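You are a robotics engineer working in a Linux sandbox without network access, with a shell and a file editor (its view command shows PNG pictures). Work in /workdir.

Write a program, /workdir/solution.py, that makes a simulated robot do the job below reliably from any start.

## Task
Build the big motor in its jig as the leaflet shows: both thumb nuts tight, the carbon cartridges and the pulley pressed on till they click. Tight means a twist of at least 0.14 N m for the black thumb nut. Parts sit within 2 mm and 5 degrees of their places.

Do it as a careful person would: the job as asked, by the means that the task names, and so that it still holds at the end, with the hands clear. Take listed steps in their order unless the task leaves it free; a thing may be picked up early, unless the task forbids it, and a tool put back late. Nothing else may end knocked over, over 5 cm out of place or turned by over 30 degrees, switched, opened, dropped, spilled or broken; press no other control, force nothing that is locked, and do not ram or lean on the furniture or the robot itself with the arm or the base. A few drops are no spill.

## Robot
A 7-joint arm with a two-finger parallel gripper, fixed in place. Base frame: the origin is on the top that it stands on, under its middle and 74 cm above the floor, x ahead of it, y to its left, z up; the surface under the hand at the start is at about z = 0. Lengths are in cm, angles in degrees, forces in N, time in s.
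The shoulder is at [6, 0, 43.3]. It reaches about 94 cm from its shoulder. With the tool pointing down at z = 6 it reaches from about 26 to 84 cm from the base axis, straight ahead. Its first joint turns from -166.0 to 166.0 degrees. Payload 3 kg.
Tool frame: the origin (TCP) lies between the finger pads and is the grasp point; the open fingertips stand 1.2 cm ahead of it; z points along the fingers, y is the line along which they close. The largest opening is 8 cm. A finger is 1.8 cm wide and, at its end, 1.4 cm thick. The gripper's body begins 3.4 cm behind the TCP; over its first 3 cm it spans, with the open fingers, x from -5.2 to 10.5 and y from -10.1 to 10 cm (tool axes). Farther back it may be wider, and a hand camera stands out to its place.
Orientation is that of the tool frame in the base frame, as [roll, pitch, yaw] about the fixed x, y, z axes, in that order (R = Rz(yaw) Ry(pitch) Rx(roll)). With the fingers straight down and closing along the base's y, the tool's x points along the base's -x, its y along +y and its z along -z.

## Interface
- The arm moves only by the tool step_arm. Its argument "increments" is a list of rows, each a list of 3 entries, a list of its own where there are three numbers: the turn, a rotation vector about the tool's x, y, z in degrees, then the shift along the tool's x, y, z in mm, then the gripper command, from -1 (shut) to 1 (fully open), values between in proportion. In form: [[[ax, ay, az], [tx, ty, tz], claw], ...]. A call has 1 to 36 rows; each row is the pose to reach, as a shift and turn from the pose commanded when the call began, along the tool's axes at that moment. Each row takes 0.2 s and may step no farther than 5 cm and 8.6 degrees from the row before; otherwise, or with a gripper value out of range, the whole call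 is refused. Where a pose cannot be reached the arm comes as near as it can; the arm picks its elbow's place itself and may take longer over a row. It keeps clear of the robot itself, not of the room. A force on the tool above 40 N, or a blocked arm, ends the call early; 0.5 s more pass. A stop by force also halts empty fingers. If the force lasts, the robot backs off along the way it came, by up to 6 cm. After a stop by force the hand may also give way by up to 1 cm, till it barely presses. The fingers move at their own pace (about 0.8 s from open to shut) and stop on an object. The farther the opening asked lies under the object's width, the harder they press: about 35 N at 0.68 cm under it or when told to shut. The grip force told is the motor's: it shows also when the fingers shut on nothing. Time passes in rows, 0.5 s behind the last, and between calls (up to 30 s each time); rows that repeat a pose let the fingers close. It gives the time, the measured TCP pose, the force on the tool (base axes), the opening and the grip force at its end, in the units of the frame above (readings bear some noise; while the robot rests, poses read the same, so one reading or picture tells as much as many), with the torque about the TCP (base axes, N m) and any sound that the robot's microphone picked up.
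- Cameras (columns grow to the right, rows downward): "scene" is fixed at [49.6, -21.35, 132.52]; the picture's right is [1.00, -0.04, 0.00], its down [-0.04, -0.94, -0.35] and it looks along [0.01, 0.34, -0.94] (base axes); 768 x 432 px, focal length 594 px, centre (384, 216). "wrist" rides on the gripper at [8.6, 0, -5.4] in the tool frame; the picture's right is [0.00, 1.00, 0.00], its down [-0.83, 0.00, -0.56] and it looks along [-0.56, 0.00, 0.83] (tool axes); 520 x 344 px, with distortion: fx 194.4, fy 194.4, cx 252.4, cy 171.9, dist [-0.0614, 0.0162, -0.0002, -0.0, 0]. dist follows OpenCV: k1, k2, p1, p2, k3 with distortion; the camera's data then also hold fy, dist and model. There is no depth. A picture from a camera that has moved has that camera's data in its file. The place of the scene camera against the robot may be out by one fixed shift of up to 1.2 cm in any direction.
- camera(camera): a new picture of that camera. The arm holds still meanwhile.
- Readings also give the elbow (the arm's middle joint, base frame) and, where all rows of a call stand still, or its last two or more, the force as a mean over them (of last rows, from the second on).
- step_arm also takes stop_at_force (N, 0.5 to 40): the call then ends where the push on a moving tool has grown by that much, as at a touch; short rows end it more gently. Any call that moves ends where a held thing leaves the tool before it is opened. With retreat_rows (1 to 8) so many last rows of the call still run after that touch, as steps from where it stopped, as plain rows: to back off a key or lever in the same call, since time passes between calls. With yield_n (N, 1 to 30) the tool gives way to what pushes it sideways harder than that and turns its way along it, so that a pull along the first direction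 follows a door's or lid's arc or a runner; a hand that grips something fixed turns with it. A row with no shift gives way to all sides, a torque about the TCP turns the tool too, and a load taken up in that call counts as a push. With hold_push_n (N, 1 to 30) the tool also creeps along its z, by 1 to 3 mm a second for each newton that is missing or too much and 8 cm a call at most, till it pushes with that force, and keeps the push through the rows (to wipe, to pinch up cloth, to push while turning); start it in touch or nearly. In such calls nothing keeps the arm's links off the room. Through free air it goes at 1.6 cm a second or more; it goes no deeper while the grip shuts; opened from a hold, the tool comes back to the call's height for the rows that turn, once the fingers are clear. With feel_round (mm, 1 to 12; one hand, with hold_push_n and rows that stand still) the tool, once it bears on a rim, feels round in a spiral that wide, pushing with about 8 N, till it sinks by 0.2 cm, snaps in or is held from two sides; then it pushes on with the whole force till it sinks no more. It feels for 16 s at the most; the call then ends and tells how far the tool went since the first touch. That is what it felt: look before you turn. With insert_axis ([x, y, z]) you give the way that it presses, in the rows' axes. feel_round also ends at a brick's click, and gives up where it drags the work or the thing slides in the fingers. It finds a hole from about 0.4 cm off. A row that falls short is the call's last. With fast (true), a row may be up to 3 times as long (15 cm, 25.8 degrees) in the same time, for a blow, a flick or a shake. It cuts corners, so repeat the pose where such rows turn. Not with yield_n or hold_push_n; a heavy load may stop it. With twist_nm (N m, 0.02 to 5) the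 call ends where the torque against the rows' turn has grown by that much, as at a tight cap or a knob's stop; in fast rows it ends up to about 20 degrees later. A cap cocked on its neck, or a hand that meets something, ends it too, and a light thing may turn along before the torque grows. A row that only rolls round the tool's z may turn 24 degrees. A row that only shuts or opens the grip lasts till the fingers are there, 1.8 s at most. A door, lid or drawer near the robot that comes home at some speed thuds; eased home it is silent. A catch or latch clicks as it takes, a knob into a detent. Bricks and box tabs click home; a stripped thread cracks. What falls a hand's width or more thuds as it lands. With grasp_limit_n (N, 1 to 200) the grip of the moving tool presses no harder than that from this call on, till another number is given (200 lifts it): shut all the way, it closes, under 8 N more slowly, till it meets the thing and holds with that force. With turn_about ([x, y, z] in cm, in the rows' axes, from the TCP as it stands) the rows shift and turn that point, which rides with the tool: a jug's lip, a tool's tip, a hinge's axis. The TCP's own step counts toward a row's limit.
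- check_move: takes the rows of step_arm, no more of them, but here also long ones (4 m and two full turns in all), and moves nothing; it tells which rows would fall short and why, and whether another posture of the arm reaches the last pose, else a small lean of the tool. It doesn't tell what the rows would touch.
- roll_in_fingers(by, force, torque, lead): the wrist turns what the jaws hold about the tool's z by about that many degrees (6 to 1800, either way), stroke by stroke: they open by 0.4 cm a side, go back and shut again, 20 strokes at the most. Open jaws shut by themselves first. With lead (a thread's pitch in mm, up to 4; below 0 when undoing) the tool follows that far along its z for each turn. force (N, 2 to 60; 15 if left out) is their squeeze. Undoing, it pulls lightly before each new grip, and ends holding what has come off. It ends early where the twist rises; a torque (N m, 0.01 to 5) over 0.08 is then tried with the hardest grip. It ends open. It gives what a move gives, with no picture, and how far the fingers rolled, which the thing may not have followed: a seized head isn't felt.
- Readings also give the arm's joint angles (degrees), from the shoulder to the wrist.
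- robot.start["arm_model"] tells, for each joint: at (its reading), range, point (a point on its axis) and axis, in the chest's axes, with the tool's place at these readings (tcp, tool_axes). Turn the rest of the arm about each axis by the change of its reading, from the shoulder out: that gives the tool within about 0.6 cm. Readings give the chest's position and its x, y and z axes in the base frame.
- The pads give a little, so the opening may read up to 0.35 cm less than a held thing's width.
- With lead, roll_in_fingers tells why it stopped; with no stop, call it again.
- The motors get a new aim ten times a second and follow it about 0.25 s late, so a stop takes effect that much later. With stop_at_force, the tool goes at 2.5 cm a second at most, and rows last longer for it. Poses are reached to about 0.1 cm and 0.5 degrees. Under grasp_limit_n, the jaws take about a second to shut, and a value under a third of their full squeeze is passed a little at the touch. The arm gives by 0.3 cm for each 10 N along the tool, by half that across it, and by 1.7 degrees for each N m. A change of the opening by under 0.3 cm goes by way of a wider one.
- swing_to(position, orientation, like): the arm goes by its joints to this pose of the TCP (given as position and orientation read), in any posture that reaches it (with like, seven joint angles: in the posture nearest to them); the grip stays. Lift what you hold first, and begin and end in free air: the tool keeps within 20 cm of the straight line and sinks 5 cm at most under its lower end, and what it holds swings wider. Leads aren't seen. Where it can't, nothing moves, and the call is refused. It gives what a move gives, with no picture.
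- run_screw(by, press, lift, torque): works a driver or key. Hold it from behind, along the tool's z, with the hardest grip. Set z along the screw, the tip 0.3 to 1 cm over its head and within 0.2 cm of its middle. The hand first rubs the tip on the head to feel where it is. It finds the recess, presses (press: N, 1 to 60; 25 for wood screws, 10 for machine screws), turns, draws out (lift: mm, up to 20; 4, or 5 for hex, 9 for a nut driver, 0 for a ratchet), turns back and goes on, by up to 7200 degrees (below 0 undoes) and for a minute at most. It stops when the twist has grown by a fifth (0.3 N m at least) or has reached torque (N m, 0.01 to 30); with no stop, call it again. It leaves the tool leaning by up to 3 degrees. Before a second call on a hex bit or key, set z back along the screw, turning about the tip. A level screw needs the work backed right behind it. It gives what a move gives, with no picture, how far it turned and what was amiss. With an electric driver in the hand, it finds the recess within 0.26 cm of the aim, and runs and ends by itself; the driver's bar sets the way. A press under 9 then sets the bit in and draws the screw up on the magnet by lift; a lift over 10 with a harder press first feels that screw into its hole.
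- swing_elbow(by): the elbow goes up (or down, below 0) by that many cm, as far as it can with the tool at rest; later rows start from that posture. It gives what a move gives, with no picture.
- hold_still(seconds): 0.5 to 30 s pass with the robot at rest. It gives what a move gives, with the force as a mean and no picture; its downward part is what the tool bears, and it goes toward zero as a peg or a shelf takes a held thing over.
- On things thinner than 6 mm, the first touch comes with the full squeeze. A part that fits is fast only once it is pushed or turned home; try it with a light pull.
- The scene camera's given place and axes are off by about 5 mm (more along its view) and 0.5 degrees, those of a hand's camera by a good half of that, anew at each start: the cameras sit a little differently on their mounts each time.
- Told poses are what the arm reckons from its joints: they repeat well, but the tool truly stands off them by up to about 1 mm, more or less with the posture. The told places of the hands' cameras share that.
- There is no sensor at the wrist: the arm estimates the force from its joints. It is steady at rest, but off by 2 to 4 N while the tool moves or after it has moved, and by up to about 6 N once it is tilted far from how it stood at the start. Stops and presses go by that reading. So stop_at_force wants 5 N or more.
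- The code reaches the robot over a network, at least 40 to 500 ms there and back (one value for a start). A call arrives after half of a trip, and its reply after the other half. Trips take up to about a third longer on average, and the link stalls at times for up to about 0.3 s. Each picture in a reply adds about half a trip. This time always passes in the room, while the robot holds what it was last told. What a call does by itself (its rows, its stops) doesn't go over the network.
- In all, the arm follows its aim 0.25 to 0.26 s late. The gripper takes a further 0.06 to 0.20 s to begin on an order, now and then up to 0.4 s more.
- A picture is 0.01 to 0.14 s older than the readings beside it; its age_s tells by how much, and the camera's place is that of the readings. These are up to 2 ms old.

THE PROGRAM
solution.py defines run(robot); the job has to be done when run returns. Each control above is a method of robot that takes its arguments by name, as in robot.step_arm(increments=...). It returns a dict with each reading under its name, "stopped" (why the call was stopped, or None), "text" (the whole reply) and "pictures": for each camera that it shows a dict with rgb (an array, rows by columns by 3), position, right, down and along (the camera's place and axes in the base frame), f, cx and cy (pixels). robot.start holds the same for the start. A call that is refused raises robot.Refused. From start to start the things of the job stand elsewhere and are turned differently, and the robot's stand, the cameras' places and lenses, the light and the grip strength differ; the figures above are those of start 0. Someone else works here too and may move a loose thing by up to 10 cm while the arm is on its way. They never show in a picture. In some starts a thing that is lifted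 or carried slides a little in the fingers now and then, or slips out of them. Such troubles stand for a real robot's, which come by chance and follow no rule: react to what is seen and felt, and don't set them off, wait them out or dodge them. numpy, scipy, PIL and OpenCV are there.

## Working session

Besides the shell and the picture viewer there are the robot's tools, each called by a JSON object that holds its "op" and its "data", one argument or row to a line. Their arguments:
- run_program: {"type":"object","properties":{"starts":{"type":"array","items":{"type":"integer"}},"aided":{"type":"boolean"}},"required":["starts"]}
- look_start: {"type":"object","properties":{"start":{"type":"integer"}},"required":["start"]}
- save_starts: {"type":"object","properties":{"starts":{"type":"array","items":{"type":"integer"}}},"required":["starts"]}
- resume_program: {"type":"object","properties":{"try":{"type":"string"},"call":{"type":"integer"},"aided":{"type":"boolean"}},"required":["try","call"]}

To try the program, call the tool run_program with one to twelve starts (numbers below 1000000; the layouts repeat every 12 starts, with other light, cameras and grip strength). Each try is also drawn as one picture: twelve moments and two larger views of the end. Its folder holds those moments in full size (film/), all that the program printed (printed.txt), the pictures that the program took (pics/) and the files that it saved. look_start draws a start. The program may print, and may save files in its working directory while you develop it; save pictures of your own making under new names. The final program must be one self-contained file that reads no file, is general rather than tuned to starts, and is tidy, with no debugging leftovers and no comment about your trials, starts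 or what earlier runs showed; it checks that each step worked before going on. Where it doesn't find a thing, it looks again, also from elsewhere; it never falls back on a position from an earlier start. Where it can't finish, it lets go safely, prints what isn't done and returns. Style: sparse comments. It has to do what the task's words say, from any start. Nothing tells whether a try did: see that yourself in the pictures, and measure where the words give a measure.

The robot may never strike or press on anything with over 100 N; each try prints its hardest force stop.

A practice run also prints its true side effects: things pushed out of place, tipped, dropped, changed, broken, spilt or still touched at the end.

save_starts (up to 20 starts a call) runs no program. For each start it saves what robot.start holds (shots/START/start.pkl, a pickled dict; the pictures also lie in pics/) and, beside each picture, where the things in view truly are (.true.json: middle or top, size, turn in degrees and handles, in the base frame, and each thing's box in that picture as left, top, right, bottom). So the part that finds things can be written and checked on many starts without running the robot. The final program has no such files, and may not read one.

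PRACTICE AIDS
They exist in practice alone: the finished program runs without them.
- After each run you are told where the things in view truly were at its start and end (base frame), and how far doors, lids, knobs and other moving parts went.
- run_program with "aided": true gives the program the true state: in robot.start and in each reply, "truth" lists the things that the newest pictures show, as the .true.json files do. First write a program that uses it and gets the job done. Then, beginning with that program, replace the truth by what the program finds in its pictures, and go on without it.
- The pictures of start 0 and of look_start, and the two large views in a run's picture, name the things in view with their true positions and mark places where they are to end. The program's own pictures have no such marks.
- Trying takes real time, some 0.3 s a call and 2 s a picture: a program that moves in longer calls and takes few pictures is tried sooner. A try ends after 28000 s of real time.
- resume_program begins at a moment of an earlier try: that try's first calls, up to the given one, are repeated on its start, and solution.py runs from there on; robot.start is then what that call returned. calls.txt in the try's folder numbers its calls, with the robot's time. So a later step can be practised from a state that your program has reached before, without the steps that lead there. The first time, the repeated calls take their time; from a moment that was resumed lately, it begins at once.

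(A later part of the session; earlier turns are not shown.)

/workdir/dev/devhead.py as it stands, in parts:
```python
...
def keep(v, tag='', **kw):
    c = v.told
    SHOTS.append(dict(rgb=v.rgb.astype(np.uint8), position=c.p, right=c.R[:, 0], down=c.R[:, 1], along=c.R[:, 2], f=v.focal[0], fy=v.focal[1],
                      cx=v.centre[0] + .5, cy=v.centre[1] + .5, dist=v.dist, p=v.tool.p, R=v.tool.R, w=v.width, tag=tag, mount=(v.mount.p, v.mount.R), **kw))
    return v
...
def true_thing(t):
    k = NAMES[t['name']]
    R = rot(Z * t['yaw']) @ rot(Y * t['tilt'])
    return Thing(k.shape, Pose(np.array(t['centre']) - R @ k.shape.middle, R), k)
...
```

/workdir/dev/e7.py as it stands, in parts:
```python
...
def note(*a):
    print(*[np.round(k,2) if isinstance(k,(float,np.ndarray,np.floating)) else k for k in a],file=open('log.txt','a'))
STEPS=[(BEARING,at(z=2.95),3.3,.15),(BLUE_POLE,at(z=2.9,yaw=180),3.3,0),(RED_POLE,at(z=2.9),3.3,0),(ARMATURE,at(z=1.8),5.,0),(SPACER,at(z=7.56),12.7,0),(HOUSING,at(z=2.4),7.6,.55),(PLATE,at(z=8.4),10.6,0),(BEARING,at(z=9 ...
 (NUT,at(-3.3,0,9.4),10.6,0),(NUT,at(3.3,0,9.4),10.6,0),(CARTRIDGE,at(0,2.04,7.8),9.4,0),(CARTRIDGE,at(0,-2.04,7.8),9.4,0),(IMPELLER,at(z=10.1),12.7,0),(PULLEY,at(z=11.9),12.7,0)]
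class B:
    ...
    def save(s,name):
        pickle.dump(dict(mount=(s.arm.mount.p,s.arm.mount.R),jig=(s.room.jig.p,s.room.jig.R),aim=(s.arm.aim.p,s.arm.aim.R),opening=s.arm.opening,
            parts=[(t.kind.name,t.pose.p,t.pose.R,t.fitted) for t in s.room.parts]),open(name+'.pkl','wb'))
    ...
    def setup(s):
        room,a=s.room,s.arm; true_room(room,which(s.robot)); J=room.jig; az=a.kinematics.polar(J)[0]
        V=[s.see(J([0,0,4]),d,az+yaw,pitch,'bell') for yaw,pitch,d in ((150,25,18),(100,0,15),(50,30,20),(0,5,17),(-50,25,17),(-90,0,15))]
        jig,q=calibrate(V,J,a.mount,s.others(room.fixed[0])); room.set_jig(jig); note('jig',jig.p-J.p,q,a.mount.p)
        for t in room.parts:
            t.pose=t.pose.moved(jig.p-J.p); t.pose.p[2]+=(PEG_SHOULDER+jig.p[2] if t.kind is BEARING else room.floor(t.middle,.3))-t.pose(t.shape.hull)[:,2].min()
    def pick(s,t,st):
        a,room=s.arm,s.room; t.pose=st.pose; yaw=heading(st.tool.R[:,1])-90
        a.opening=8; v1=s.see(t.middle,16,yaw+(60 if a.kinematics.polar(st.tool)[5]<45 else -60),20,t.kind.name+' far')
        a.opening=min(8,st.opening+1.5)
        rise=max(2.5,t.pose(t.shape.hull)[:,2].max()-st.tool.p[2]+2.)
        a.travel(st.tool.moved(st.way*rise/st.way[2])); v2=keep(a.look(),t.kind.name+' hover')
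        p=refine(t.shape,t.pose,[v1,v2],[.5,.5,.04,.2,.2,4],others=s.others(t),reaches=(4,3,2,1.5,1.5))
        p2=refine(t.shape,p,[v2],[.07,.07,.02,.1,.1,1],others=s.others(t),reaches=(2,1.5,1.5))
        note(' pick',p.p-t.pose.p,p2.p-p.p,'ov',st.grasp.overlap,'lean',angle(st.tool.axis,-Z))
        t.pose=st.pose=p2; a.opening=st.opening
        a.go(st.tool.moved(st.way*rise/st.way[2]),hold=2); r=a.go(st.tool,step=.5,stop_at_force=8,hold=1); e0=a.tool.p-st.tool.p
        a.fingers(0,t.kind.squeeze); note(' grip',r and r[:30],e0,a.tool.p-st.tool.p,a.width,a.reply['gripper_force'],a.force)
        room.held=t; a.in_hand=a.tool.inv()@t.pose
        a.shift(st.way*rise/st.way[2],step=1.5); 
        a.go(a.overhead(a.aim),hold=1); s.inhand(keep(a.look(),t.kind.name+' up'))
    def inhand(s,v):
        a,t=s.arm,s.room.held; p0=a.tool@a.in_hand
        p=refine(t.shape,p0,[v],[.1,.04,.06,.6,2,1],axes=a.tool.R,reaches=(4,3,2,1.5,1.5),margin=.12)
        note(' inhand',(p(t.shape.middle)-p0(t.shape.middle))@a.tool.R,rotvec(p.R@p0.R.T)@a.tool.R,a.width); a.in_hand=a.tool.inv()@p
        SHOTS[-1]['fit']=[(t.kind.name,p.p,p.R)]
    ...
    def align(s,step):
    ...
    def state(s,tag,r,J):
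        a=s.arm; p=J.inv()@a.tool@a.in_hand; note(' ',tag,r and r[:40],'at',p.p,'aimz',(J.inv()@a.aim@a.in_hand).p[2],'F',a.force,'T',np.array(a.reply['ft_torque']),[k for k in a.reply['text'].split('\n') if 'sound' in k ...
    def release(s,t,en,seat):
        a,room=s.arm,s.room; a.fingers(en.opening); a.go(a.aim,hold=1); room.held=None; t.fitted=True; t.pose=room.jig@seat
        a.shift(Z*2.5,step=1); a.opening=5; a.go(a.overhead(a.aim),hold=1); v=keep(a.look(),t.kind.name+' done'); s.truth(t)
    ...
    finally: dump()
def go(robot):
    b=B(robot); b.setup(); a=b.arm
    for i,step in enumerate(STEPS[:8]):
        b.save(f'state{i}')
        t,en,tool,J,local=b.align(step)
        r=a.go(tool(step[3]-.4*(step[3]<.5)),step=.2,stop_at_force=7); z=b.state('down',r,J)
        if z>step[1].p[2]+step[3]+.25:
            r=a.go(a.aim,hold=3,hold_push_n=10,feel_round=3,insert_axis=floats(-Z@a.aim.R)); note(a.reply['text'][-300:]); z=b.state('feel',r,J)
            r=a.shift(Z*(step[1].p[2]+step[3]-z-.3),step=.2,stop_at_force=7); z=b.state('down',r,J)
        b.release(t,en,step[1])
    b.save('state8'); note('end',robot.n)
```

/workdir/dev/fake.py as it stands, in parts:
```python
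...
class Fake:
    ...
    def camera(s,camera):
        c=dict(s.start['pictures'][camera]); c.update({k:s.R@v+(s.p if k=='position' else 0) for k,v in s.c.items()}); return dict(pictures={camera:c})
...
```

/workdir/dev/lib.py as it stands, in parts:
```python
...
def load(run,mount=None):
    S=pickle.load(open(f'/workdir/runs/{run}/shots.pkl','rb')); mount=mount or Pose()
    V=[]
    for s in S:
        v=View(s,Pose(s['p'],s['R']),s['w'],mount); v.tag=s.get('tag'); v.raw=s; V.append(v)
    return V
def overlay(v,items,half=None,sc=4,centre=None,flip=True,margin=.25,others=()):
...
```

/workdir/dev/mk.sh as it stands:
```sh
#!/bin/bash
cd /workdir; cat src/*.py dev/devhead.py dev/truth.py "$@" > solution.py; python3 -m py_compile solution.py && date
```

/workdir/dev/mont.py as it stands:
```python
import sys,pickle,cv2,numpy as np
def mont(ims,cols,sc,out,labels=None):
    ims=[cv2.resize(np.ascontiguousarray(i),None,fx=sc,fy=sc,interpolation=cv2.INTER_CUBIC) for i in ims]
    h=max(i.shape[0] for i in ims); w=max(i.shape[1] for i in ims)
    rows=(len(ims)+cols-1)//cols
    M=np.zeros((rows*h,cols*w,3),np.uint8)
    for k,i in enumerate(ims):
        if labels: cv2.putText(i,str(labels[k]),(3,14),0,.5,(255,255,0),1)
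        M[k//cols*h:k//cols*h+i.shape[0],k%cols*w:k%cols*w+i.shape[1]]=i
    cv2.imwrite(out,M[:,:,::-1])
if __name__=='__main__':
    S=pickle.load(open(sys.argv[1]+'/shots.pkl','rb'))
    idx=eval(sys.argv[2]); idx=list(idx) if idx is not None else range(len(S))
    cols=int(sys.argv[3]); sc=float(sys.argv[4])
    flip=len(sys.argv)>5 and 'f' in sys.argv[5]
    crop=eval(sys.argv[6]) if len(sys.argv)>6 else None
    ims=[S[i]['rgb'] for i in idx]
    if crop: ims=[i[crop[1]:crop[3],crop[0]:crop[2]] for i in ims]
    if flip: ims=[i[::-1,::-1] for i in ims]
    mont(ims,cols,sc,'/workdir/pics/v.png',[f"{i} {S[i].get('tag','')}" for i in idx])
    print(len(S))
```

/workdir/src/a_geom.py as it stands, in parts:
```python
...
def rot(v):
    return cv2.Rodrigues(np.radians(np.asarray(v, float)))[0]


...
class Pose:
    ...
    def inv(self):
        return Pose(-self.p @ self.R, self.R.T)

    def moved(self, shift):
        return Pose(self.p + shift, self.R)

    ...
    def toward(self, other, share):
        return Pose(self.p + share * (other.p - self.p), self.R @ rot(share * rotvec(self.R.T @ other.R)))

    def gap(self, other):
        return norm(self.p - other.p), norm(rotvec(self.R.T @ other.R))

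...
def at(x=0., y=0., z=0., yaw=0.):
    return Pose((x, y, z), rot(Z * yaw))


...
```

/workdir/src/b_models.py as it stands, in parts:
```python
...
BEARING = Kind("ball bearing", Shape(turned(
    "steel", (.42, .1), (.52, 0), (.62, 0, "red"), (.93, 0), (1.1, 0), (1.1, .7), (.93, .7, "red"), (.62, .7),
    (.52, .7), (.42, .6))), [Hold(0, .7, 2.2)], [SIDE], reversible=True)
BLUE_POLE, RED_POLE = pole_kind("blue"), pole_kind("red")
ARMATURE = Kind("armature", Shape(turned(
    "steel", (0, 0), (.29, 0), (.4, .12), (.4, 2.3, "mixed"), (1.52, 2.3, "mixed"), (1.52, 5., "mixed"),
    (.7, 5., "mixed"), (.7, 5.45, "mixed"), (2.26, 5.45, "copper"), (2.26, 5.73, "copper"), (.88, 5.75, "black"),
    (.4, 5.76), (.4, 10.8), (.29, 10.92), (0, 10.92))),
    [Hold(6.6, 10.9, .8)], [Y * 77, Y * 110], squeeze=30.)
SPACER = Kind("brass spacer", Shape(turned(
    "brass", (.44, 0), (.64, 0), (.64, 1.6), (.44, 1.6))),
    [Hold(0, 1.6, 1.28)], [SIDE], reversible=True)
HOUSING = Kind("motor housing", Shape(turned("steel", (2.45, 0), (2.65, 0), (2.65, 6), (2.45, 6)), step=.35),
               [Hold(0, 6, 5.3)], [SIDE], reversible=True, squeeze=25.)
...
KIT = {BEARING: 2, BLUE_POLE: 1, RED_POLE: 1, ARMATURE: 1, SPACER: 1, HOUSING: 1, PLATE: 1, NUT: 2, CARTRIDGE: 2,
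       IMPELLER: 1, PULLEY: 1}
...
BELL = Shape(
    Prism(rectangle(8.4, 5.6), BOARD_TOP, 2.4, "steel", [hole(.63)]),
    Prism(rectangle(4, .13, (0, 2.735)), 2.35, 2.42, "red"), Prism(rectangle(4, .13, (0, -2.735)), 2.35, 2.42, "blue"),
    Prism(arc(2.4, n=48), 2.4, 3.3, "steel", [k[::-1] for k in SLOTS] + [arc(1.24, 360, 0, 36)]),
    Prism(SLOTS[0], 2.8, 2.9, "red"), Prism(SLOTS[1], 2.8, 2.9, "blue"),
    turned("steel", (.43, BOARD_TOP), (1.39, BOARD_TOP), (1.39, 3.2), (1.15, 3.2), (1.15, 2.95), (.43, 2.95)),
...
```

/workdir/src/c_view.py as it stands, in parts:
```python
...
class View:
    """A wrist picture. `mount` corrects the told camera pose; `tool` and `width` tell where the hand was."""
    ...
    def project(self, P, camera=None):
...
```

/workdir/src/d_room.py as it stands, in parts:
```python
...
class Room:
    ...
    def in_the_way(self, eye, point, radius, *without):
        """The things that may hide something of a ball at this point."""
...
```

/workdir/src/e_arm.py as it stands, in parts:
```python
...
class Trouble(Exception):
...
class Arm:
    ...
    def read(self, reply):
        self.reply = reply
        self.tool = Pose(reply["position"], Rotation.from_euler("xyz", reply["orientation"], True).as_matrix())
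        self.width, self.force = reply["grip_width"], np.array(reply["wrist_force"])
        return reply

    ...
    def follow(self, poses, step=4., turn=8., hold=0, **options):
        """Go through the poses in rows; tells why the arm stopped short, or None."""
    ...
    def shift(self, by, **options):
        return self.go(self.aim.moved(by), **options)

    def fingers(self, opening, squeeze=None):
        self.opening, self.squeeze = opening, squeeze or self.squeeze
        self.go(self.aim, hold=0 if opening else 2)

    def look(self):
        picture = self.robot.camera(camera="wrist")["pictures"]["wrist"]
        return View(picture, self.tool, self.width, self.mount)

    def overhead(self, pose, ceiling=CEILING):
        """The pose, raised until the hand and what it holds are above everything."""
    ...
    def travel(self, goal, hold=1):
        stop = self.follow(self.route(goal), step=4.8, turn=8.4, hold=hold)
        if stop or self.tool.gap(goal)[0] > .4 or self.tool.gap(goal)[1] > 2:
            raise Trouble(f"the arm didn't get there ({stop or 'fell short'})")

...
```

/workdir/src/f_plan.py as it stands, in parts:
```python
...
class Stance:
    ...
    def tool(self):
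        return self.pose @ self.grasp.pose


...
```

{"op": "run_program", "data": {
  "starts": [43,46],
  "aided": true
}}

```text
start 43: the program ran to its end; ended at 158 s after 95 calls; force stops 0; side effects: dm armature is still touched; picture: runs/010_start43/film.png
truly, at the start (base frame, cm): red pole piece middle [18.1, 28.8, 3.9], turned -62.0 degrees; blue pole piece middle [32.2, 14.0, 2.1], turned 136.0 degrees; ball bearing middle [38.5, 21.0, 3.0], turned 0.0 degrees; ball bearing middle [63.5, 21.0, 3.0], turned 0.0 degrees; armature middle [23.8, 24.6, 7.3], turned 177.0 degrees; steel motor housing middle [46.7, 39.1, 4.8], turned 135.0 degrees; brass spacer middle [40.9, 39.7, 2.6], turned -77.0 degrees; motor end plate middle [72.7, 39.4, 2.5], turned -55.0 degrees; white impeller middle [74.0, 11.2, 0.9], turned -83.0 degrees; black thumb nut middle [73.7, 25.3, 2.5], turned -70.0 degrees; black thumb nut middle [64.7, 41.7, 2.5], turned 74.0 degrees; carbon cartridge middle [59.6, 24.9, 3.3], turned -119.0 degrees; carbon cartridge middle [80.8, 36.9, 3.3], turned -170.0 degrees; brass pulley middle [57.4, 12.9, 0.7], turned -147.0 degrees; motor end bell middle [51.0, 25.5, 6.2], turned 0.0 degrees; big motor board middle [51.0, 32.5, 2.6], turned 0.0 degrees
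truly, at the end (base frame, cm): red pole piece middle [50.6, 27.2, 5.3], turned 8.0 degrees; blue pole piece middle [32.2, 14.0, 2.1], turned 136.0 degrees; ball bearing middle [38.5, 21.0, 3.0], turned 0.0 degrees; ball bearing middle [51.0, 25.5, 3.4], turned -50.0 degrees; armature middle [50.7, 25.6, 10.8], turned -174.0 degrees; steel motor housing middle [46.7, 39.1, 4.8], turned 135.0 degrees; brass spacer middle [40.9, 39.7, 2.6], turned -77.0 degrees; motor end plate middle [72.7, 39.4, 2.5], turned -55.0 degrees; white impeller middle [74.0, 11.2, 0.9], turned -83.0 degrees; black thumb nut middle [73.7, 25.3, 2.5], turned -70.0 degrees; black thumb nut middle [64.7, 41.7, 2.5], turned 74.0 degrees; carbon cartridge middle [59.6, 24.9, 3.3], turned -119.0 degrees; carbon cartridge middle [80.8, 36.9, 3.3], turned -170.0 degrees; brass pulley middle [57.4, 12.9, 0.7], turned -147.0 degrees; motor end bell middle [51.0, 25.5, 6.2], turned 0.0 degrees; big motor board middle [51.0, 32.5, 2.6], turned 0.0 degrees
Traceback (most recent call last):
  File "solution.py", line 1119, in run
    try: go(Count(robot))
         ~~^^^^^^^^^^^^^^
  File "solution.py", line 1126, in go
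    t,en,tool,J,local=b.align(step)
                      ~~~~~~~^^^^^^
  File "solution.py", line 1098, in align
    a.travel(tool(room.jig,up+.8)); v=keep(a.look(),kind.name+' over'); s.inhand(v); J=s.anchor(v)
    ~~~~~~~~^^^^^^^^^^^^^^^^^^^^^^
  File "solution.py", line 882, in travel
    raise Trouble(f"the arm didn't get there ({stop or 'fell short'})")
<run_path>.Trouble: the arm didn't get there (fell short)

start 46: the program ran to its end; ended at 321 s after 192 calls; force stops 0; side effects: none; picture: runs/010_start46/film.png
truly, at the start (base frame, cm): red pole piece middle [26.0, 36.7, 3.9], turned -11.0 degrees; blue pole piece middle [26.2, 29.0, 3.9], turned -167.0 degrees; ball bearing middle [33.5, 21.0, 3.0], turned 0.0 degrees; ball bearing middle [58.5, 21.0, 3.0], turned 0.0 degrees; armature middle [35.7, 39.9, 7.3], turned 95.0 degrees; steel motor housing middle [48.9, 42.9, 4.8], turned -63.0 degrees; brass spacer middle [37.3, 27.6, 2.6], turned -67.0 degrees; motor end plate middle [72.3, 34.7, 2.5], turned 88.0 degrees; white impeller middle [46.4, 31.9, 2.7], turned 176.0 degrees; black thumb nut middle [61.0, 17.4, 2.5], turned -103.0 degrees; black thumb nut middle [84.4, 22.7, 0.7], turned -156.0 degrees; carbon cartridge middle [41.9, 43.3, 3.3], turned -68.0 degrees; carbon cartridge middle [80.3, 20.7, 3.3], turned -162.0 degrees; brass pulley middle [67.3, 15.1, 0.7], turned -116.0 degrees; motor end bell middle [46.0, 25.5, 6.2], turned 0.0 degrees; big motor board middle [46.0, 32.5, 2.6], turned 0.0 degrees
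truly, at the end (base frame, cm): red pole piece middle [28.7, 37.7, 2.4], turned -69.0 degrees; blue pole piece middle [26.2, 29.0, 3.9], turned -166.0 degrees; ball bearing middle [45.9, 25.4, 10.0], turned 9.0 degrees; armature middle [46.0, 25.4, 7.5], turned 97.0 degrees; steel motor housing middle [46.0, 25.5, 5.4], turned -86.0 degrees; motor end plate middle [45.9, 25.4, 9.1], turned 0.0 degrees; black thumb nut middle [61.0, 17.4, 2.5], turned -103.0 degrees; black thumb nut middle [84.4, 22.7, 0.7], turned -156.0 degrees; carbon cartridge middle [41.9, 43.3, 3.3], turned -68.0 degrees; carbon cartridge middle [80.3, 20.7, 3.3], turned -162.0 degrees; brass pulley middle [67.3, 15.1, 0.7], turned -116.0 degrees; motor end bell middle [46.0, 25.5, 6.2], turned 0.0 degrees; big motor board middle [46.0, 32.5, 2.6], turned 0.0 degrees; leaflet middle [40.0, 60.5, 13.3], turned 0.0 degrees
```

```bash
cd /workdir; cat runs/010_start43/log.txt
```

```text
jig [-0.04 -0.01 -0.05] 0.67 [-0.31 -0.08 -0.1 ]
ball bearing t 25.0 calls 18
 pick [-0.02  0.04  0.05] [0.   0.01 0.  ] ov 0.39 lean 0.0
 grip None [-0.06 -0.01 -0.03] [-0.03 -0.02 -0.01] 2.18 13.5 [1.8 0.5 1.6]
 inhand [-0.03  0.06 -0.05] [ 0.12 -0.71  0.  ] 2.18
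 inhand [-0.02 -0.06 -0.01] [-0.11  0.47 -0.  ] 2.18
 anchor [ 0.    0.02 -0.05] -0.01
 servo [-0.   -0.02  0.01] [ 0.01 -0.17 -0.11]
  down stopped in row 5: the force on the tool  at [0.02 0.06 3.08] aimz 3.08 F [1.1 1.3 0. ] T [-0.05  0.16  0.  ] []
  TRUE [51.0, 25.5, 3.4] -50.0 1 [3.1, 3.8]
blue pole piece t 60.7 calls 39
 pick [ 0.06 -0.03 -0.  ] [ 0.03 -0.   -0.  ] ov 1.2 lean 0.0
 grip stopped in row 4: the force on [ 0.01 -0.04  1.28] [ 0.   -0.03  1.29] 0.03 0.2 [0.6 0.7 0.1]
 inhand [-0. -0.  0.] [ 0.01 -0.06  0.05] 0.03
 inhand [-0.01 -0.01  0.  ] [-0.03 -0.26 -0.07] 0.03
 anchor [-0.05  0.02 -0.01] 0.03
 servo [-0.04 -0.02 -0.05] [-0.02  0.31 -0.13]
  down None at [-0.04 -0.02  2.51] aimz 2.5 F [ 0.8 -0.4  0.6] T [0.22 0.21 0.  ] []
red pole piece t 89.8 calls 60
 pick [-0.01 -0.13  0.03] [-0.    0.01  0.  ] ov 1.2 lean 0.0
 grip None [-0.02 -0.03 -0.04] [-0.01 -0.03 -0.05] 0.73 20.3 [0.5 0.1 1.4]
 inhand [0.01 0.05 0.01] [-0.09  0.19  0.4 ] 0.73
 inhand [ 0.01  0.04 -0.  ] [-0.06  0.07  0.38] 0.69
 anchor [-0.05  0.05 -0.01] 0.03
 servo [ 0.   -0.03 -0.08] [-0.16 -0.09  0.17]
  down stopped in row 4: the force on the tool  at [ 0.04 -0.03  3.35] aimz 3.35 F [ 1.6 -0.9  0.3] T [ 0.12  0.16 -0.13] []
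.5, 43.0, 19.6, 122.0, -38.5, 21.6, -100.6]
elbow: [32.82, 5.79, 61.08]
joints allow a turn about the tool's z of: [290.0, -120.0]
the tool went since the first touch: [0.42, 0.16, -0.6]
chest position: [-0.03, -0.0, 43.3]
chest axes: [[1.0, 0.0, 0.0001], [0.0, 1.0, 0.0001], [-0.0001, -0.0001, 1.0]]
  feel None at [0.52 0.12 2.78] aimz 2.78 F [ 2.8 -3.2  7. ] T [-0.03  0.13  0.06] []
  down None at [0.48 0.15 2.78] aimz 2.6 F [ 2.1 -4.  12. ] T [-0.21  0.21  0.12] []
  TRUE [50.6, 27.2, 5.3] 8.0 7 [3.0, 7.6]
armature t 139.0 calls 83
 pick [-0.01 -0.05  0.02] [-0.  0.  0.] ov 1.79 lean 6.0
 grip None [-0.22 -0.02 -0.26] [-0.2  -0.02 -0.24] 0.76 24.8 [ 1.7  0.2 -0.6]
 inhand [0.04 0.11 0.02] [-0.86  0.01 -0.25] 0.76
```

```bash
cd /workdir; cat runs/010_start46/log.txt | grep -v "^chest\|^elbow\|^joint" | cut -c1-170; python3 - <<'E'
import pickle
for s in (43,46): print([(i,k['tag']) for i,k in enumerate(pickle.load(open(f'runs/010_start{s}/shots.pkl','rb')))][6:])
E
```

```text
jig [ 0.03 -0.07 -0.07] 0.66 [-0.16 -0.21  0.74]
ball bearing t 23.3 calls 18
 pick [-0.    0.    0.05] [0.   0.01 0.  ] ov 0.39 lean 0.0
 grip None [-0.02  0.05  0.02] [-0.01  0.05  0.02] 2.18 12.6 [ 1.3 -0.1  1. ]
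 inhand [-0.04 -0.02 -0.05] [0.17 0.29 0.01] 2.18
 inhand [-0.03 -0.05 -0.02] [-0.15  1.53  0.  ] 2.18
 anchor [ 0.01  0.01 -0.05] -0.23
 servo [-0.03  0.05 -0.01] [-0.    0.15  0.34]
  down stopped in row 5: the force on the tool  at [-0.04  0.03  3.1 ] aimz 3.1 F [-0.6 -0.8  2.5] T [0.16 0.07 0.08] []
  TRUE [46.0, 25.5, 3.5] -50.0 3 [3.0, 3.9]
blue pole piece t 56.7 calls 39
 pick [ 0.13 -0.07 -0.  ] [-0.   -0.01 -0.  ] ov 1.2 lean 0.0
 grip stopped in row 4: the force on [-0.11  0.05  1.32] [-0.08  0.03  1.37] 0.0 27.3 [0.2 0.7 2. ]
 inhand [-0.04  0.02 -0.01] [-0.09 -0.39  0.12] 0.0
 inhand [0.06 0.02 0.01] [ 0.12 -0.08  0.21] 0.0
 anchor [ 0.01 -0.03 -0.04] -0.09
 servo [-0.01  0.01 -0.02] [ 0.18 -0.08 -0.01]
  down None at [0.04 0.04 2.5 ] aimz 2.5 F [-0.2  0.1  0.7] T [0.04 0.05 0.  ] []
red pole piece t 82.8 calls 60
 pick [-0.09 -0.01  0.03] [0.01 0.01 0.01] ov 1.2 lean 0.0
 grip None [-0.03  0.04 -0.06] [-0.03  0.04 -0.06] 0.81 13.5 [-0.1  0.7  1.6]
 inhand [0.01 0.01 0.  ] [ 0.11 -0.17  0.17] 0.0
 inhand [-0.01 -0.02  0.  ] [-0.3   0.45 -0.29] 0.0
 anchor [-0.07  0.02 -0.02] -0.17
 servo [ 0.01 -0.01 -0.04] [ 0.11 -0.22 -0.01]
  down None at [ 0.03 -0.01  2.44] aimz 2.5 F [1.  0.3 0.6] T [ 0.11  0.12 -0.02] []
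armature t 110.2 calls 81
 pick [ 0.01 -0.01  0.03] [ 0. -0.  0.] ov 1.75 lean 0.0
 grip None [-0.01 -0.07 -0.07] [-0.04 -0.07 -0.08] 0.78 28.0 [0.6 1.4 1.2]
 inhand [-0.04  0.   -0.  ] [ 0.01 -0.41  0.  ] 0.78
 inhand [ 0.03 -0.02 -0.03] [-0.05  0.86  0.  ] 0.78
 anchor [-0.    0.02  0.  ] -0.12
 servo [ 0.03 -0.09 -0.02] [ 0.23 -0.11  0.23]
  down stopped in row 18: the force on the tool at [ 0.   -0.03  2.15] aimz 2.15 F [ 0.2  0.8 -1.6] T [ 0.04  0.13 -0.04] []
.4, 30.0, 23.6, 137.8, -40.7, 17.3, -17.6]
the tool went since the first touch: [-0.1, 0.27, -0.11]
  feel None at [0.   0.22 2.04] aimz 2.04 F [ 2.6 -3.6  7.1] T [0.05 0.04 0.11] []
  down stopped in row 3: the force on the tool  at [0.03 0.29 2.04] aimz 2.04 F [ 1.4 -0.6 -0.6] T [0.1  0.18 0.04] []
  TRUE [46.0, 25.5, 7.5] 96.0 0 [2.1, 13.0]
brass spacer t 156.1 calls 104
 pick [-0.04  0.06 -0.01] [ 0.01  0.02 -0.  ] ov 0.76 lean 0.0
 grip None [-0.12  0.15  0.1 ] [-0.12  0.15  0.1 ] 1.18 13.6 [0.1 0.  0. ]
 inhand [-0.1   0.   -0.02] [ 0.03 -0.34 -0.  ] 1.18
 inhand [-0.01 -0.05 -0.01] [-0.   -0.68 -0.  ] 1.18
 anchor [ 0.01  0.02 -0.02] -0.14
 shaft [ 0.04 -0.02  0.  ]
 servo [-0.03  0.09  0.01] [ 0.27  0.26 -0.04]
  down stopped in row 29: the force on the tool at [-0.03  0.11  7.74] aimz 7.74 F [1.3 1.1 1.8] T [ 0.12  0.17 -0.01] []
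  TRUE [45.9, 25.4, 8.6] -152.0 0 [7.8, 9.3]
motor housing t 188.3 calls 125
 pick [-0.01  0.02  0.02] [ 0.01  0.03 -0.01] ov 0.6 lean 0.0
 grip None [-0.08  0.14 -0.05] [-0.05  0.11 -0.03] 5.18 20.9 [0.8 0.1 0.8]
 inhand [0.   0.02 0.  ] [0.16 0.27 0.01] 5.18
 inhand [-0.03 -0.04  0.03] [ 0.01  0.07 -0.  ] 5.18
 anchor [ 0.06  0.   -0.03] -0.21
 servo [-0.03  0.11 -0.02] [-0.23  0.46  0.26]
  down stopped in row 25: the force on the tool at [-0.06  0.07  3.  ] aimz 3.0 F [ 0.6 -0.4 -0.6] T [ 0.06 -0.07  0.06] []
  TRUE [46.0, 25.5, 5.4] -85.0 0 [2.4, 8.4]
end plate t 223.0 calls 146
 pick [-0.01 -0.01  0.08] [ 0.   -0.01  0.01] ov 0.76 lean 0.0
 grip None [-0.17  0.19 -0.13] [-0.13  0.18 -0.11] 5.38 21.2 [-1.2 -0.7  4.5]
 inhand [-0.    0.1   0.03] [-0.16 -0.04  0.17] 5.38
 inhand [-0.15 -0.09  0.  ] [0.22 0.11 0.1 ] 5.38
 anchor [ 0.   -0.03 -0.  ] 0.09
 servo [-0.08  0.14  0.05] [-0.04  0.37 -0.07]
  down stopped in row 11: the force on the tool at [-0.02  0.07  9.39] aimz 9.39 F [1.  0.3 1.1] T [ 0.06  0.18 -0.06] []
.8, 29.0, 8.7, 138.9, -15.7, 12.4, 42.5]
the tool went since the first touch: [-0.09, -0.04, -0.01]
  feel None at [-0.12  0.05  9.39] aimz 9.39 F [ 6.3 -2.5  6. ] T [ 0.15 -0.04  0.01] []
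  down stopped in row 3: the force on the tool  at [-0.12  0.08  9.3 ] aimz 9.3 F [ 1.6  0.1 -1.6] T [0.14 0.13 0.1 ] []
  TRUE [45.9, 25.6, 9.1] 1.0 0 [8.4, 9.8]
ball bearing t 269.7 calls 169
 pick [0.01 0.01 0.08] [0. 0. 0.] ov 0.58 lean 0.0
 grip None [-0.04  0.1   0.06] [-0.04  0.1   0.06] 2.13 12.3 [ 1.3 -0.8 -0.2]
 inhand [ 0.02 -0.01 -0.01] [-0.05  0.6  -0.  ] 2.13
 inhand [ 0.02  0.   -0.01] [-0.11  0.18  0.  ] 2.13
 anchor [-0.07  0.03 -0.01] 0.0
 servo [-0.    0.04  0.06] [-0.39 -0.05 -0.7 ]
  down stopped in row 19: the force on the tool at [-0.01 -0.01  9.75] aimz 9.75 F [1.4 1.  1.6] T [-0.08  0.18 -0.07] []
9, 29.5, 15.2, 138.2, -30.5, 14.6, -22.8]
the tool went since the first touch: [0.05, -0.28, 0.0]
  feel None at [ 0.06 -0.26  9.75] aimz 9.75 F [1.2 3.8 7.8] T [0.2  0.11 0.  ] []
  down stopped in row 4: the force on the tool  at [ 0.02 -0.24  9.75] aimz 9.75 F [2.2 3.2 0.8] T [ 0.05  0.21 -0.02] []
  TRUE [45.9, 25.4, 10.0] 9.0 2 [9.6, 10.4]
  TRUE [46.0, 25.5, 3.3] -49.0 0 [2.9, 3.6]
end 192
[(6, 'ball bearing far'), (7, 'ball bearing hover'), (8, 'ball bearing up'), (9, 'ball bearing over'), (10, 'ball bearing done'), (11, 'blue pole piece far'), (12, 'blue pole piece hover'), (13, 'blue pole piece up'), (14, 'blue pole piece over'), (15, 'blue pole piece done'), (16, 'red pole piece far'), (17, 'red pole piece hover'), (18, 'red pole piece up'), (19, 'red pole piece over'), (20, 'red pole piece done'), (21, 'armature far'), (22, 'armature hover'), (23, 'armature up')]
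[(6, 'ball bearing far'), (7, 'ball bearing hover'), (8, 'ball bearing up'), (9, 'ball bearing over'), (10, 'ball bearing done'), (11, 'blue pole piece far'), (12, 'blue pole piece hover'), (13, 'blue pole piece up'), (14, 'blue pole piece over'), (15, 'blue pole piece done'), (16, 'red pole piece far'), (17, 'red pole piece hover'), (18, 'red pole piece up'), (19, 'red pole piece over'), (20, 'red pole piece done'), (21, 'armature far'), (22, 'armature hover'), (23, 'armature up'), (24, 'armature over'), (25, 'armature done'), (26, 'brass spacer far'), (27, 'brass spacer hover'), (28, 'brass spacer up'), (29, 'brass spacer over'), (30, 'brass spacer done'), (31, 'motor housing far'), (32, 'motor housing hover'), (33, 'motor housing up'), (34, 'motor housing over'), (35, 'motor housing done'), (36, 'end plate far'), (37, 'end plate hover'), (38, 'end plate up'), (39, 'end plate over'), (40, 'end plate done'), (41, 'ball bearing far'), (42, 'ball bearing hover'), (43, 'ball bearing up'), (44, 'ball bearing over'), (45, 'ball bearing done')]
```

```bash
cd /workdir/dev; sed -i "s/    R = rot(Z \* t\['yaw'\]) @ rot(Y \* t\['tilt'\])/    R = rot(Z * t['yaw']) @ rot((X if k.turns == 1 else Y) * t['tilt']) @ rot(Z * 180 * (k is BLUE_POLE))/" devhead.py; cat >> lib.py <<'E'
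KINDS={k.name:k for k in KIT}
def shots(run):
    S=pickle.load(open(f'/workdir/runs/{run}/shots.pkl','rb')); V=[]
    for s in S:
        v=View(s,Pose(s['p'],s['R']),s['w'],Pose(*s['mount'])); v.tag=s.get('tag'); v.raw=s; V.append(v)
    return V
def show(v,half=70,sc=3.5,dz=2.,draw=True):
    items=[(KINDS[n].shape,Pose(p,R)) for n,p,R in v.raw.get('fit',[])]+([(BELL,Pose(*v.raw['jig']))] if 'jig' in v.raw else [])
    im=overlay(v,items if draw and items else [(BELL,at(0,0,-900))],half=half,sc=sc,centre=v.project(v.tool(Z*dz)),margin=.12)
    cv2.putText(im,v.tag,(3,14),0,.5,(255,255,0),1); return im
E
python3 - <<'E'
from lib import *
A=shots('010_start43');B=shots('010_start46')
mont([show(v) for v in (A[9],A[18],A[19],B[17],B[18],A[20])],3,1,'/workdir/pics/v.png')
E
```

```text
(no output)
```

View /workdir/pics/v.png

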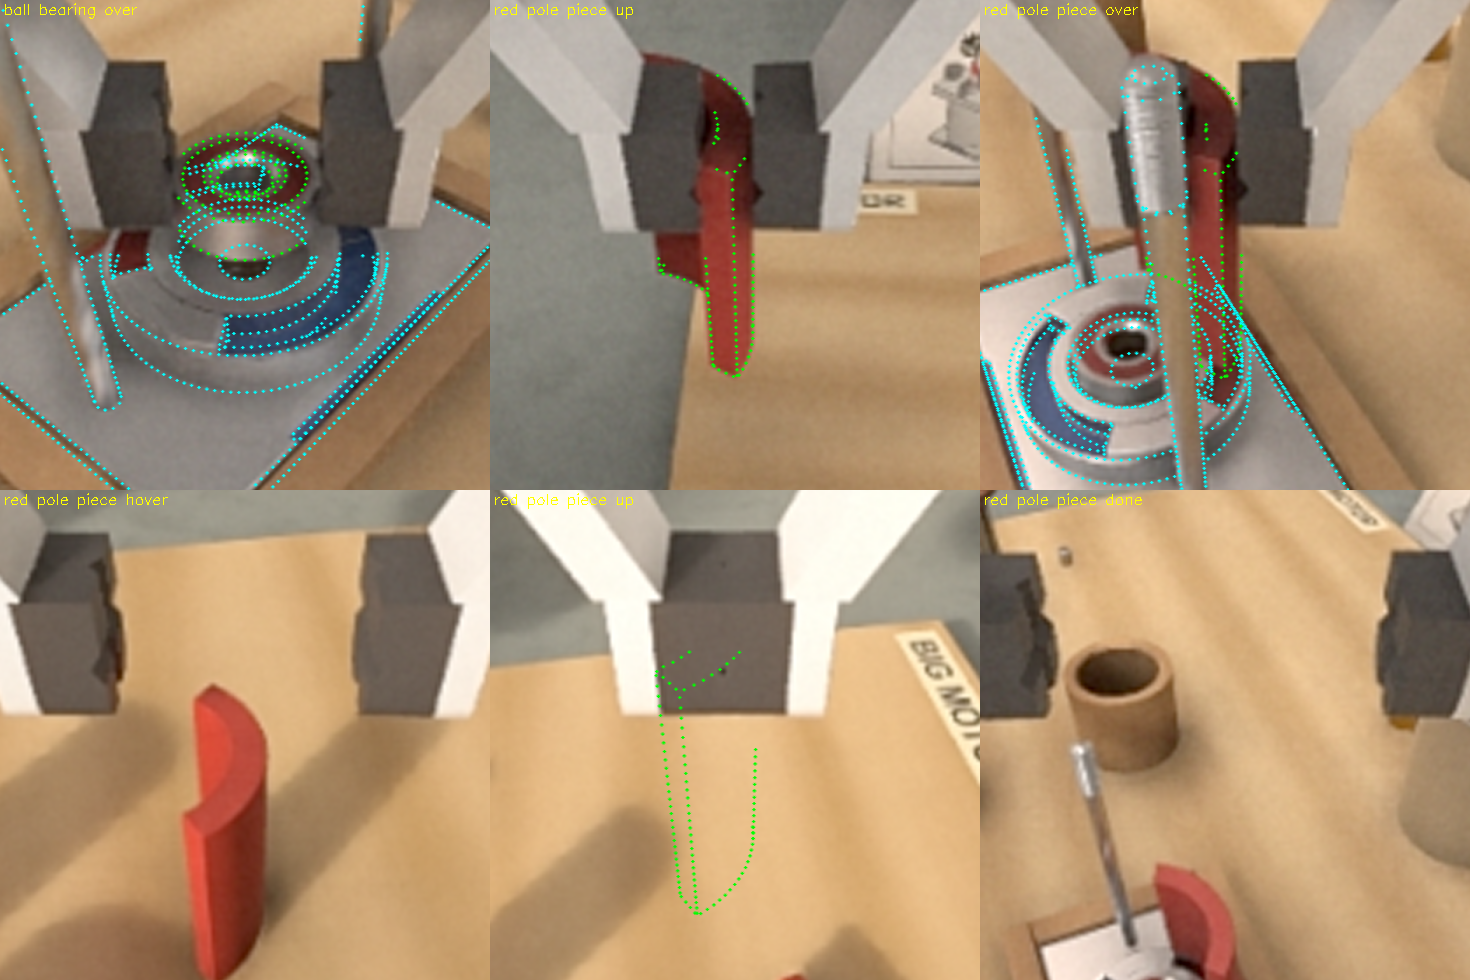

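```bash
cd /workdir && python3 - <<'E'
s=open('src/e_arm.py').read()
s=s.replace('''            raise Trouble(f"the arm didn't get there ({stop or 'fell short'})")
''','''            raise Trouble(f"the arm didn't get there ({stop or 'fell short'})")
        self.resync(.5)

    def resync(self, share=1.):
        """Rows count from the commanded pose, which isn't told: in free air it is near the measured one."""
        self.aim = self.aim.toward(self.tool, share)
''')
s=s.replace("self.tool.gap(goal)[0] > .4 or self.tool.gap(goal)[1] > 2","self.tool.gap(goal)[0] > .7 or self.tool.gap(goal)[1] > 3")
open('src/e_arm.py','w').write(s)
s=open('dev/e7.py').read()
s=s.replace("(BEARING,at(z=2.95),3.3,.15)","(BEARING,at(z=2.9),3.3,.2)").replace("(ARMATURE,at(z=1.8),5.,0),(SPACER,at(z=7.56),12.7,0),(HOUSING,at(z=2.4),7.6,.55)","(ARMATURE,at(z=2.05),5.,0),(SPACER,at(z=7.8),12.97,0),(HOUSING,at(z=2.4),7.8,.7)").replace(",12.7,0)",",12.97,0)")
s=s.replace("reaches=(4,3,2,1.5,1.5),margin=.12)","reaches=(4,3,2,1.5,1.5),margin=.12,others=lambda v:s.room.in_the_way(v.camera.p,p0(t.shape.middle),t.shape.radius))")
s=s.replace("note(' grip',r and","a.go(a.aim,hold=1); note(' grip',r and")
s=s[:s.index("def go(robot):")]
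s+='''def press(b,t,en,seat,force=15):
    a,room=b.arm,b.room; top=(room.jig@seat)(Z*t.shape.height)
    a.fingers(en.opening); room.held=None; a.shift(Z*1.,step=.5); a.fingers(1.05)
    g=Pose(top+Z*1.2,a.aim.R); r=a.go(g.moved(-Z*.5),step=.15,stop_at_force=force); note('  press',r and r[:30],a.tool.p-g.p,a.force); a.shift(Z*.8,step=.5); a.resync()
def go(robot):
    b=B(robot); b.setup(); a=b.arm
    for i,step in enumerate(STEPS[:8]):
        b.save(f'state{i}')
        t,en,tool,J,local=b.align(step)
        if a.width<.3: note('LOST'); b.room.held=None; t.fitted=True; t.pose=b.room.jig@step[1]; a.go(a.overhead(a.aim)); continue
        if step[0] in (RED_POLE,BLUE_POLE):
            for d in (Y,X):
                out=[]
                for k in (0,-.05,-.1,-.15,.05,.1,.15) if d is Y else (-.1,-.2,.1,.2):
                    off=(J@local).R@d*k
                    a.follow([tool(.65).moved(off),tool(.65).moved(off),tool(.15).moved(off)],step=.25,hold=1); p=(J@local).inv()@a.tool@a.in_hand
                    out.append(f"{k}:({p.p[0]:.2f},{p.p[1]:.2f},{p.p[2]:.2f})"); a.go(tool(.65).moved(off),step=.5)
                note('  probe',*out)
            a.go(tool(1.2),hold=1); b.inhand(keep(a.look(),'again'))
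        r=a.go(tool(step[3]-.3*(step[3]==0)),step=.2,stop_at_force=7); z=b.state('down',r,J)
        for rad,ang in [(r,k) for r in (.07,.14,.21) for k in (0,120,240)]:
            if z<step[1].p[2]+step[3]+.2 or step[0] is BEARING and z<step[1].p[2]+.45: break
            if rad==.07 and ang==0: c=tool(z-step[1].p[2]-.2); z0=z
            a.follow([c.moved(rot(Z*(ang+k))@X*rad) for k in (0,40,80,120)]); z=b.state(f'rub{rad},{ang}',None,J)
            if z<z0-.13:
                a.resync(); r=a.shift(Z*(step[1].p[2]+step[3]-z-.3),step=.2,stop_at_force=7); z=b.state('down',r,J); break
        if step[0] is BEARING: press(b,t,en,step[1])
        b.release(t,en,step[1])
    b.save('state8'); note('end',robot.n)
'''
open('dev/e7.py','w').write(s)
E
dev/mk.sh dev/e7.py; rm -f /tmp/log.txt; python3 dev/fake.py "[7]" 2>&1 | tail -5; tail -1 /tmp/log.txt
```

```text
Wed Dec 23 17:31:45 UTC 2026
end 146
```

{"op": "run_program", "data": {
  "starts": [43,46,38],
  "aided": true
}}

```text
start 43: the program ran to its end; ended at 318 s after 211 calls; force stops 0; side effects: none; picture: runs/011_start43/film.png
truly, at the start (base frame, cm): red pole piece middle [18.1, 28.8, 3.9], turned -62.0 degrees; blue pole piece middle [32.2, 14.0, 2.1], turned 136.0 degrees; ball bearing middle [38.5, 21.0, 3.0], turned 0.0 degrees; ball bearing middle [63.5, 21.0, 3.0], turned 0.0 degrees; armature middle [23.8, 24.6, 7.3], turned 177.0 degrees; steel motor housing middle [46.7, 39.1, 4.8], turned 135.0 degrees; brass spacer middle [40.9, 39.7, 2.6], turned -77.0 degrees; motor end plate middle [72.7, 39.4, 2.5], turned -55.0 degrees; white impeller middle [74.0, 11.2, 0.9], turned -83.0 degrees; black thumb nut middle [73.7, 25.3, 2.5], turned -70.0 degrees; black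 thumb nut middle [64.7, 41.7, 2.5], turned 74.0 degrees; carbon cartridge middle [59.6, 24.9, 3.3], turned -119.0 degrees; carbon cartridge middle [80.8, 36.9, 3.3], turned -170.0 degrees; brass pulley middle [57.4, 12.9, 0.7], turned -147.0 degrees; motor end bell middle [51.0, 25.5, 6.2], turned 0.0 degrees; big motor board middle [51.0, 32.5, 2.6], turned 0.0 degrees
truly, at the end (base frame, cm): blue pole piece middle [32.2, 15.4, 1.8], turned -176.0 degrees; ball bearing middle [38.5, 21.0, 3.0], turned 6.0 degrees; armature middle [51.0, 25.5, 7.5], turned 178.0 degrees; steel motor housing middle [46.8, 39.1, 4.8], turned 136.0 degrees; brass spacer middle [51.0, 25.5, 8.6], turned 160.0 degrees; motor end plate middle [51.0, 25.4, 8.5], turned 180.0 degrees; white impeller middle [74.0, 11.2, 0.9], turned -83.0 degrees; black thumb nut middle [73.7, 25.3, 2.5], turned -70.0 degrees; black thumb nut middle [64.7, 41.7, 2.5], turned 74.0 degrees; carbon cartridge middle [59.6, 24.9, 3.3], turned -119.0 degrees; carbon cartridge middle [80.8, 36.9, 3.3], turned -170.0 degrees; brass pulley middle [57.4, 12.9, 0.7], turned -147.0 degrees; motor end bell middle [51.0, 25.5, 6.2], turned 0.0 degrees; big motor board middle [51.0, 32.5, 2.6], turned 0.0 degrees; leaflet middle [44.2, 60.5, 13.3], turned 2.0 degrees

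start 46: the program ran to its end; ended at 300 s after 218 calls; force stops 1, the hardest at 40 N; side effects: dm armature is still touched; picture: runs/011_start46/film.png
truly, at the start (base frame, cm): red pole piece middle [26.0, 36.7, 3.9], turned -11.0 degrees; blue pole piece middle [26.2, 29.0, 3.9], turned -167.0 degrees; ball bearing middle [33.5, 21.0, 3.0], turned 0.0 degrees; ball bearing middle [58.5, 21.0, 3.0], turned 0.0 degrees; armature middle [35.7, 39.9, 7.3], turned 95.0 degrees; steel motor housing middle [48.9, 42.9, 4.8], turned -63.0 degrees; brass spacer middle [37.3, 27.6, 2.6], turned -67.0 degrees; motor end plate middle [72.3, 34.7, 2.5], turned 88.0 degrees; white impeller middle [46.4, 31.9, 2.7], turned 176.0 degrees; black thumb nut middle [61.0, 17.4, 2.5], turned -103.0 degrees; black thumb nut middle [84.4, 22.7, 0.7], turned -156.0 degrees; carbon cartridge middle [41.9, 43.3, 3.3], turned -68.0 degrees; carbon cartridge middle [80.3, 20.7, 3.3], turned -162.0 degrees; brass pulley middle [67.3, 15.1, 0.7], turned -116.0 degrees; motor end bell middle [46.0, 25.5, 6.2], turned 0.0 degrees; big motor board middle [46.0, 32.5, 2.6], turned 0.0 degrees
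truly, at the end (base frame, cm): blue pole piece middle [45.5, 21.0, 3.1], turned -21.0 degrees; armature middle [46.3, 25.8, 7.6], turned 79.0 degrees; steel motor housing middle [46.3, 25.7, 6.5], turned -89.0 degrees; brass spacer middle [36.4, 33.9, 2.6], turned -70.0 degrees; motor end plate middle [74.0, 34.6, 2.5], turned 88.0 degrees; white impeller middle [46.4, 31.9, 2.7], turned 176.0 degrees; black thumb nut middle [61.0, 17.4, 2.5], turned -103.0 degrees; black thumb nut middle [84.4, 22.7, 0.7], turned -156.0 degrees; carbon cartridge middle [41.9, 43.3, 3.3], turned -68.0 degrees; carbon cartridge middle [80.3, 20.7, 3.3], turned -162.0 degrees; brass pulley middle [67.3, 15.1, 0.7], turned -116.0 degrees; motor end bell middle [46.0, 25.5, 6.2], turned 0.0 degrees; big motor board middle [46.0, 32.5, 2.6], turned 0.0 degrees; leaflet middle [40.0, 60.5, 13.3], turned 0.0 degrees
Traceback (most recent call last):
  File "solution.py", line 1124, in run
    try: go(Count(robot))
         ~~^^^^^^^^^^^^^^
  File "solution.py", line 1135, in go
    t,en,tool,J,local=b.align(step)
                      ~~~~~~~^^^^^^
  File "solution.py", line 1103, in align
    a.travel(tool(room.jig,up+.8)); v=keep(a.look(),kind.name+' over'); s.inhand(v); J=s.anchor(v)
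    ~~~~~~~~^^^^^^^^^^^^^^^^^^^^^^
  File "solution.py", line 882, in travel
    raise Trouble(f"the arm didn't get there ({stop or 'fell short'})")
<run_path>.Trouble: the arm didn't get there (stopped in row 14: the force on the tool passed its limit at 40 N (the readings are from after the stop); the commanded pose is now the measured one)

start 38: the program ran to its end; ended at 386 s after 276 calls; force stops 1, the hardest at 40 N; side effects: none; picture: runs/011_start38/film.png
truly, at the start (base frame, cm): red pole piece middle [43.2, 25.4, 3.9], turned -3.0 degrees; blue pole piece middle [20.1, 28.5, 3.9], turned 142.0 degrees; ball bearing middle [38.5, 11.0, 3.0], turned 0.0 degrees; ball bearing middle [63.5, 11.0, 3.0], turned 0.0 degrees; armature middle [63.0, 4.5, 5.5], turned 79.0 degrees; steel motor housing middle [30.2, 11.4, 4.8], turned -44.0 degrees; brass spacer middle [50.7, 3.4, 0.8], turned 82.0 degrees; motor end plate middle [59.6, 28.9, 2.5], turned 2.0 degrees; white impeller middle [74.8, 14.3, 2.7], turned -41.0 degrees; black thumb nut middle [42.0, 3.5, 0.7], turned -108.0 degrees; black thumb nut middle [86.8, 14.4, 2.5], turned -23.0 degrees; carbon cartridge middle [48.4, 9.5, 3.3], turned 78.0 degrees; carbon cartridge middle [58.0, 9.1, 3.3], turned -105.0 degrees; brass pulley middle [46.5, 4.1, 0.7], turned 10.0 degrees; motor end bell middle [51.0, 15.5, 6.2], turned 0.0 degrees
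truly, at the end (base frame, cm): ball bearing middle [50.9, 15.3, 11.0], turned -9.0 degrees; armature middle [51.0, 15.4, 7.5], turned 90.0 degrees; steel motor housing middle [51.0, 15.4, 6.4], turned -27.0 degrees; motor end plate middle [51.0, 15.4, 10.2], turned 0.0 degrees; white impeller middle [74.8, 14.3, 2.7], turned -41.0 degrees; black thumb nut middle [42.0, 3.5, 0.7], turned -108.0 degrees; black thumb nut middle [86.8, 14.4, 2.5], turned -23.0 degrees; carbon cartridge middle [48.4, 9.5, 3.3], turned 78.0 degrees; carbon cartridge middle [58.0, 9.1, 3.3], turned -105.0 degrees; brass pulley middle [46.5, 4.1, 0.7], turned 10.0 degrees; motor end bell middle [51.0, 15.5, 6.2], turned 0.0 degrees; big motor board middle [51.0, 22.5, 2.6], turned 0.0 degrees; leaflet middle [44.5, 51.0, 13.3], turned 0.0 degrees
```

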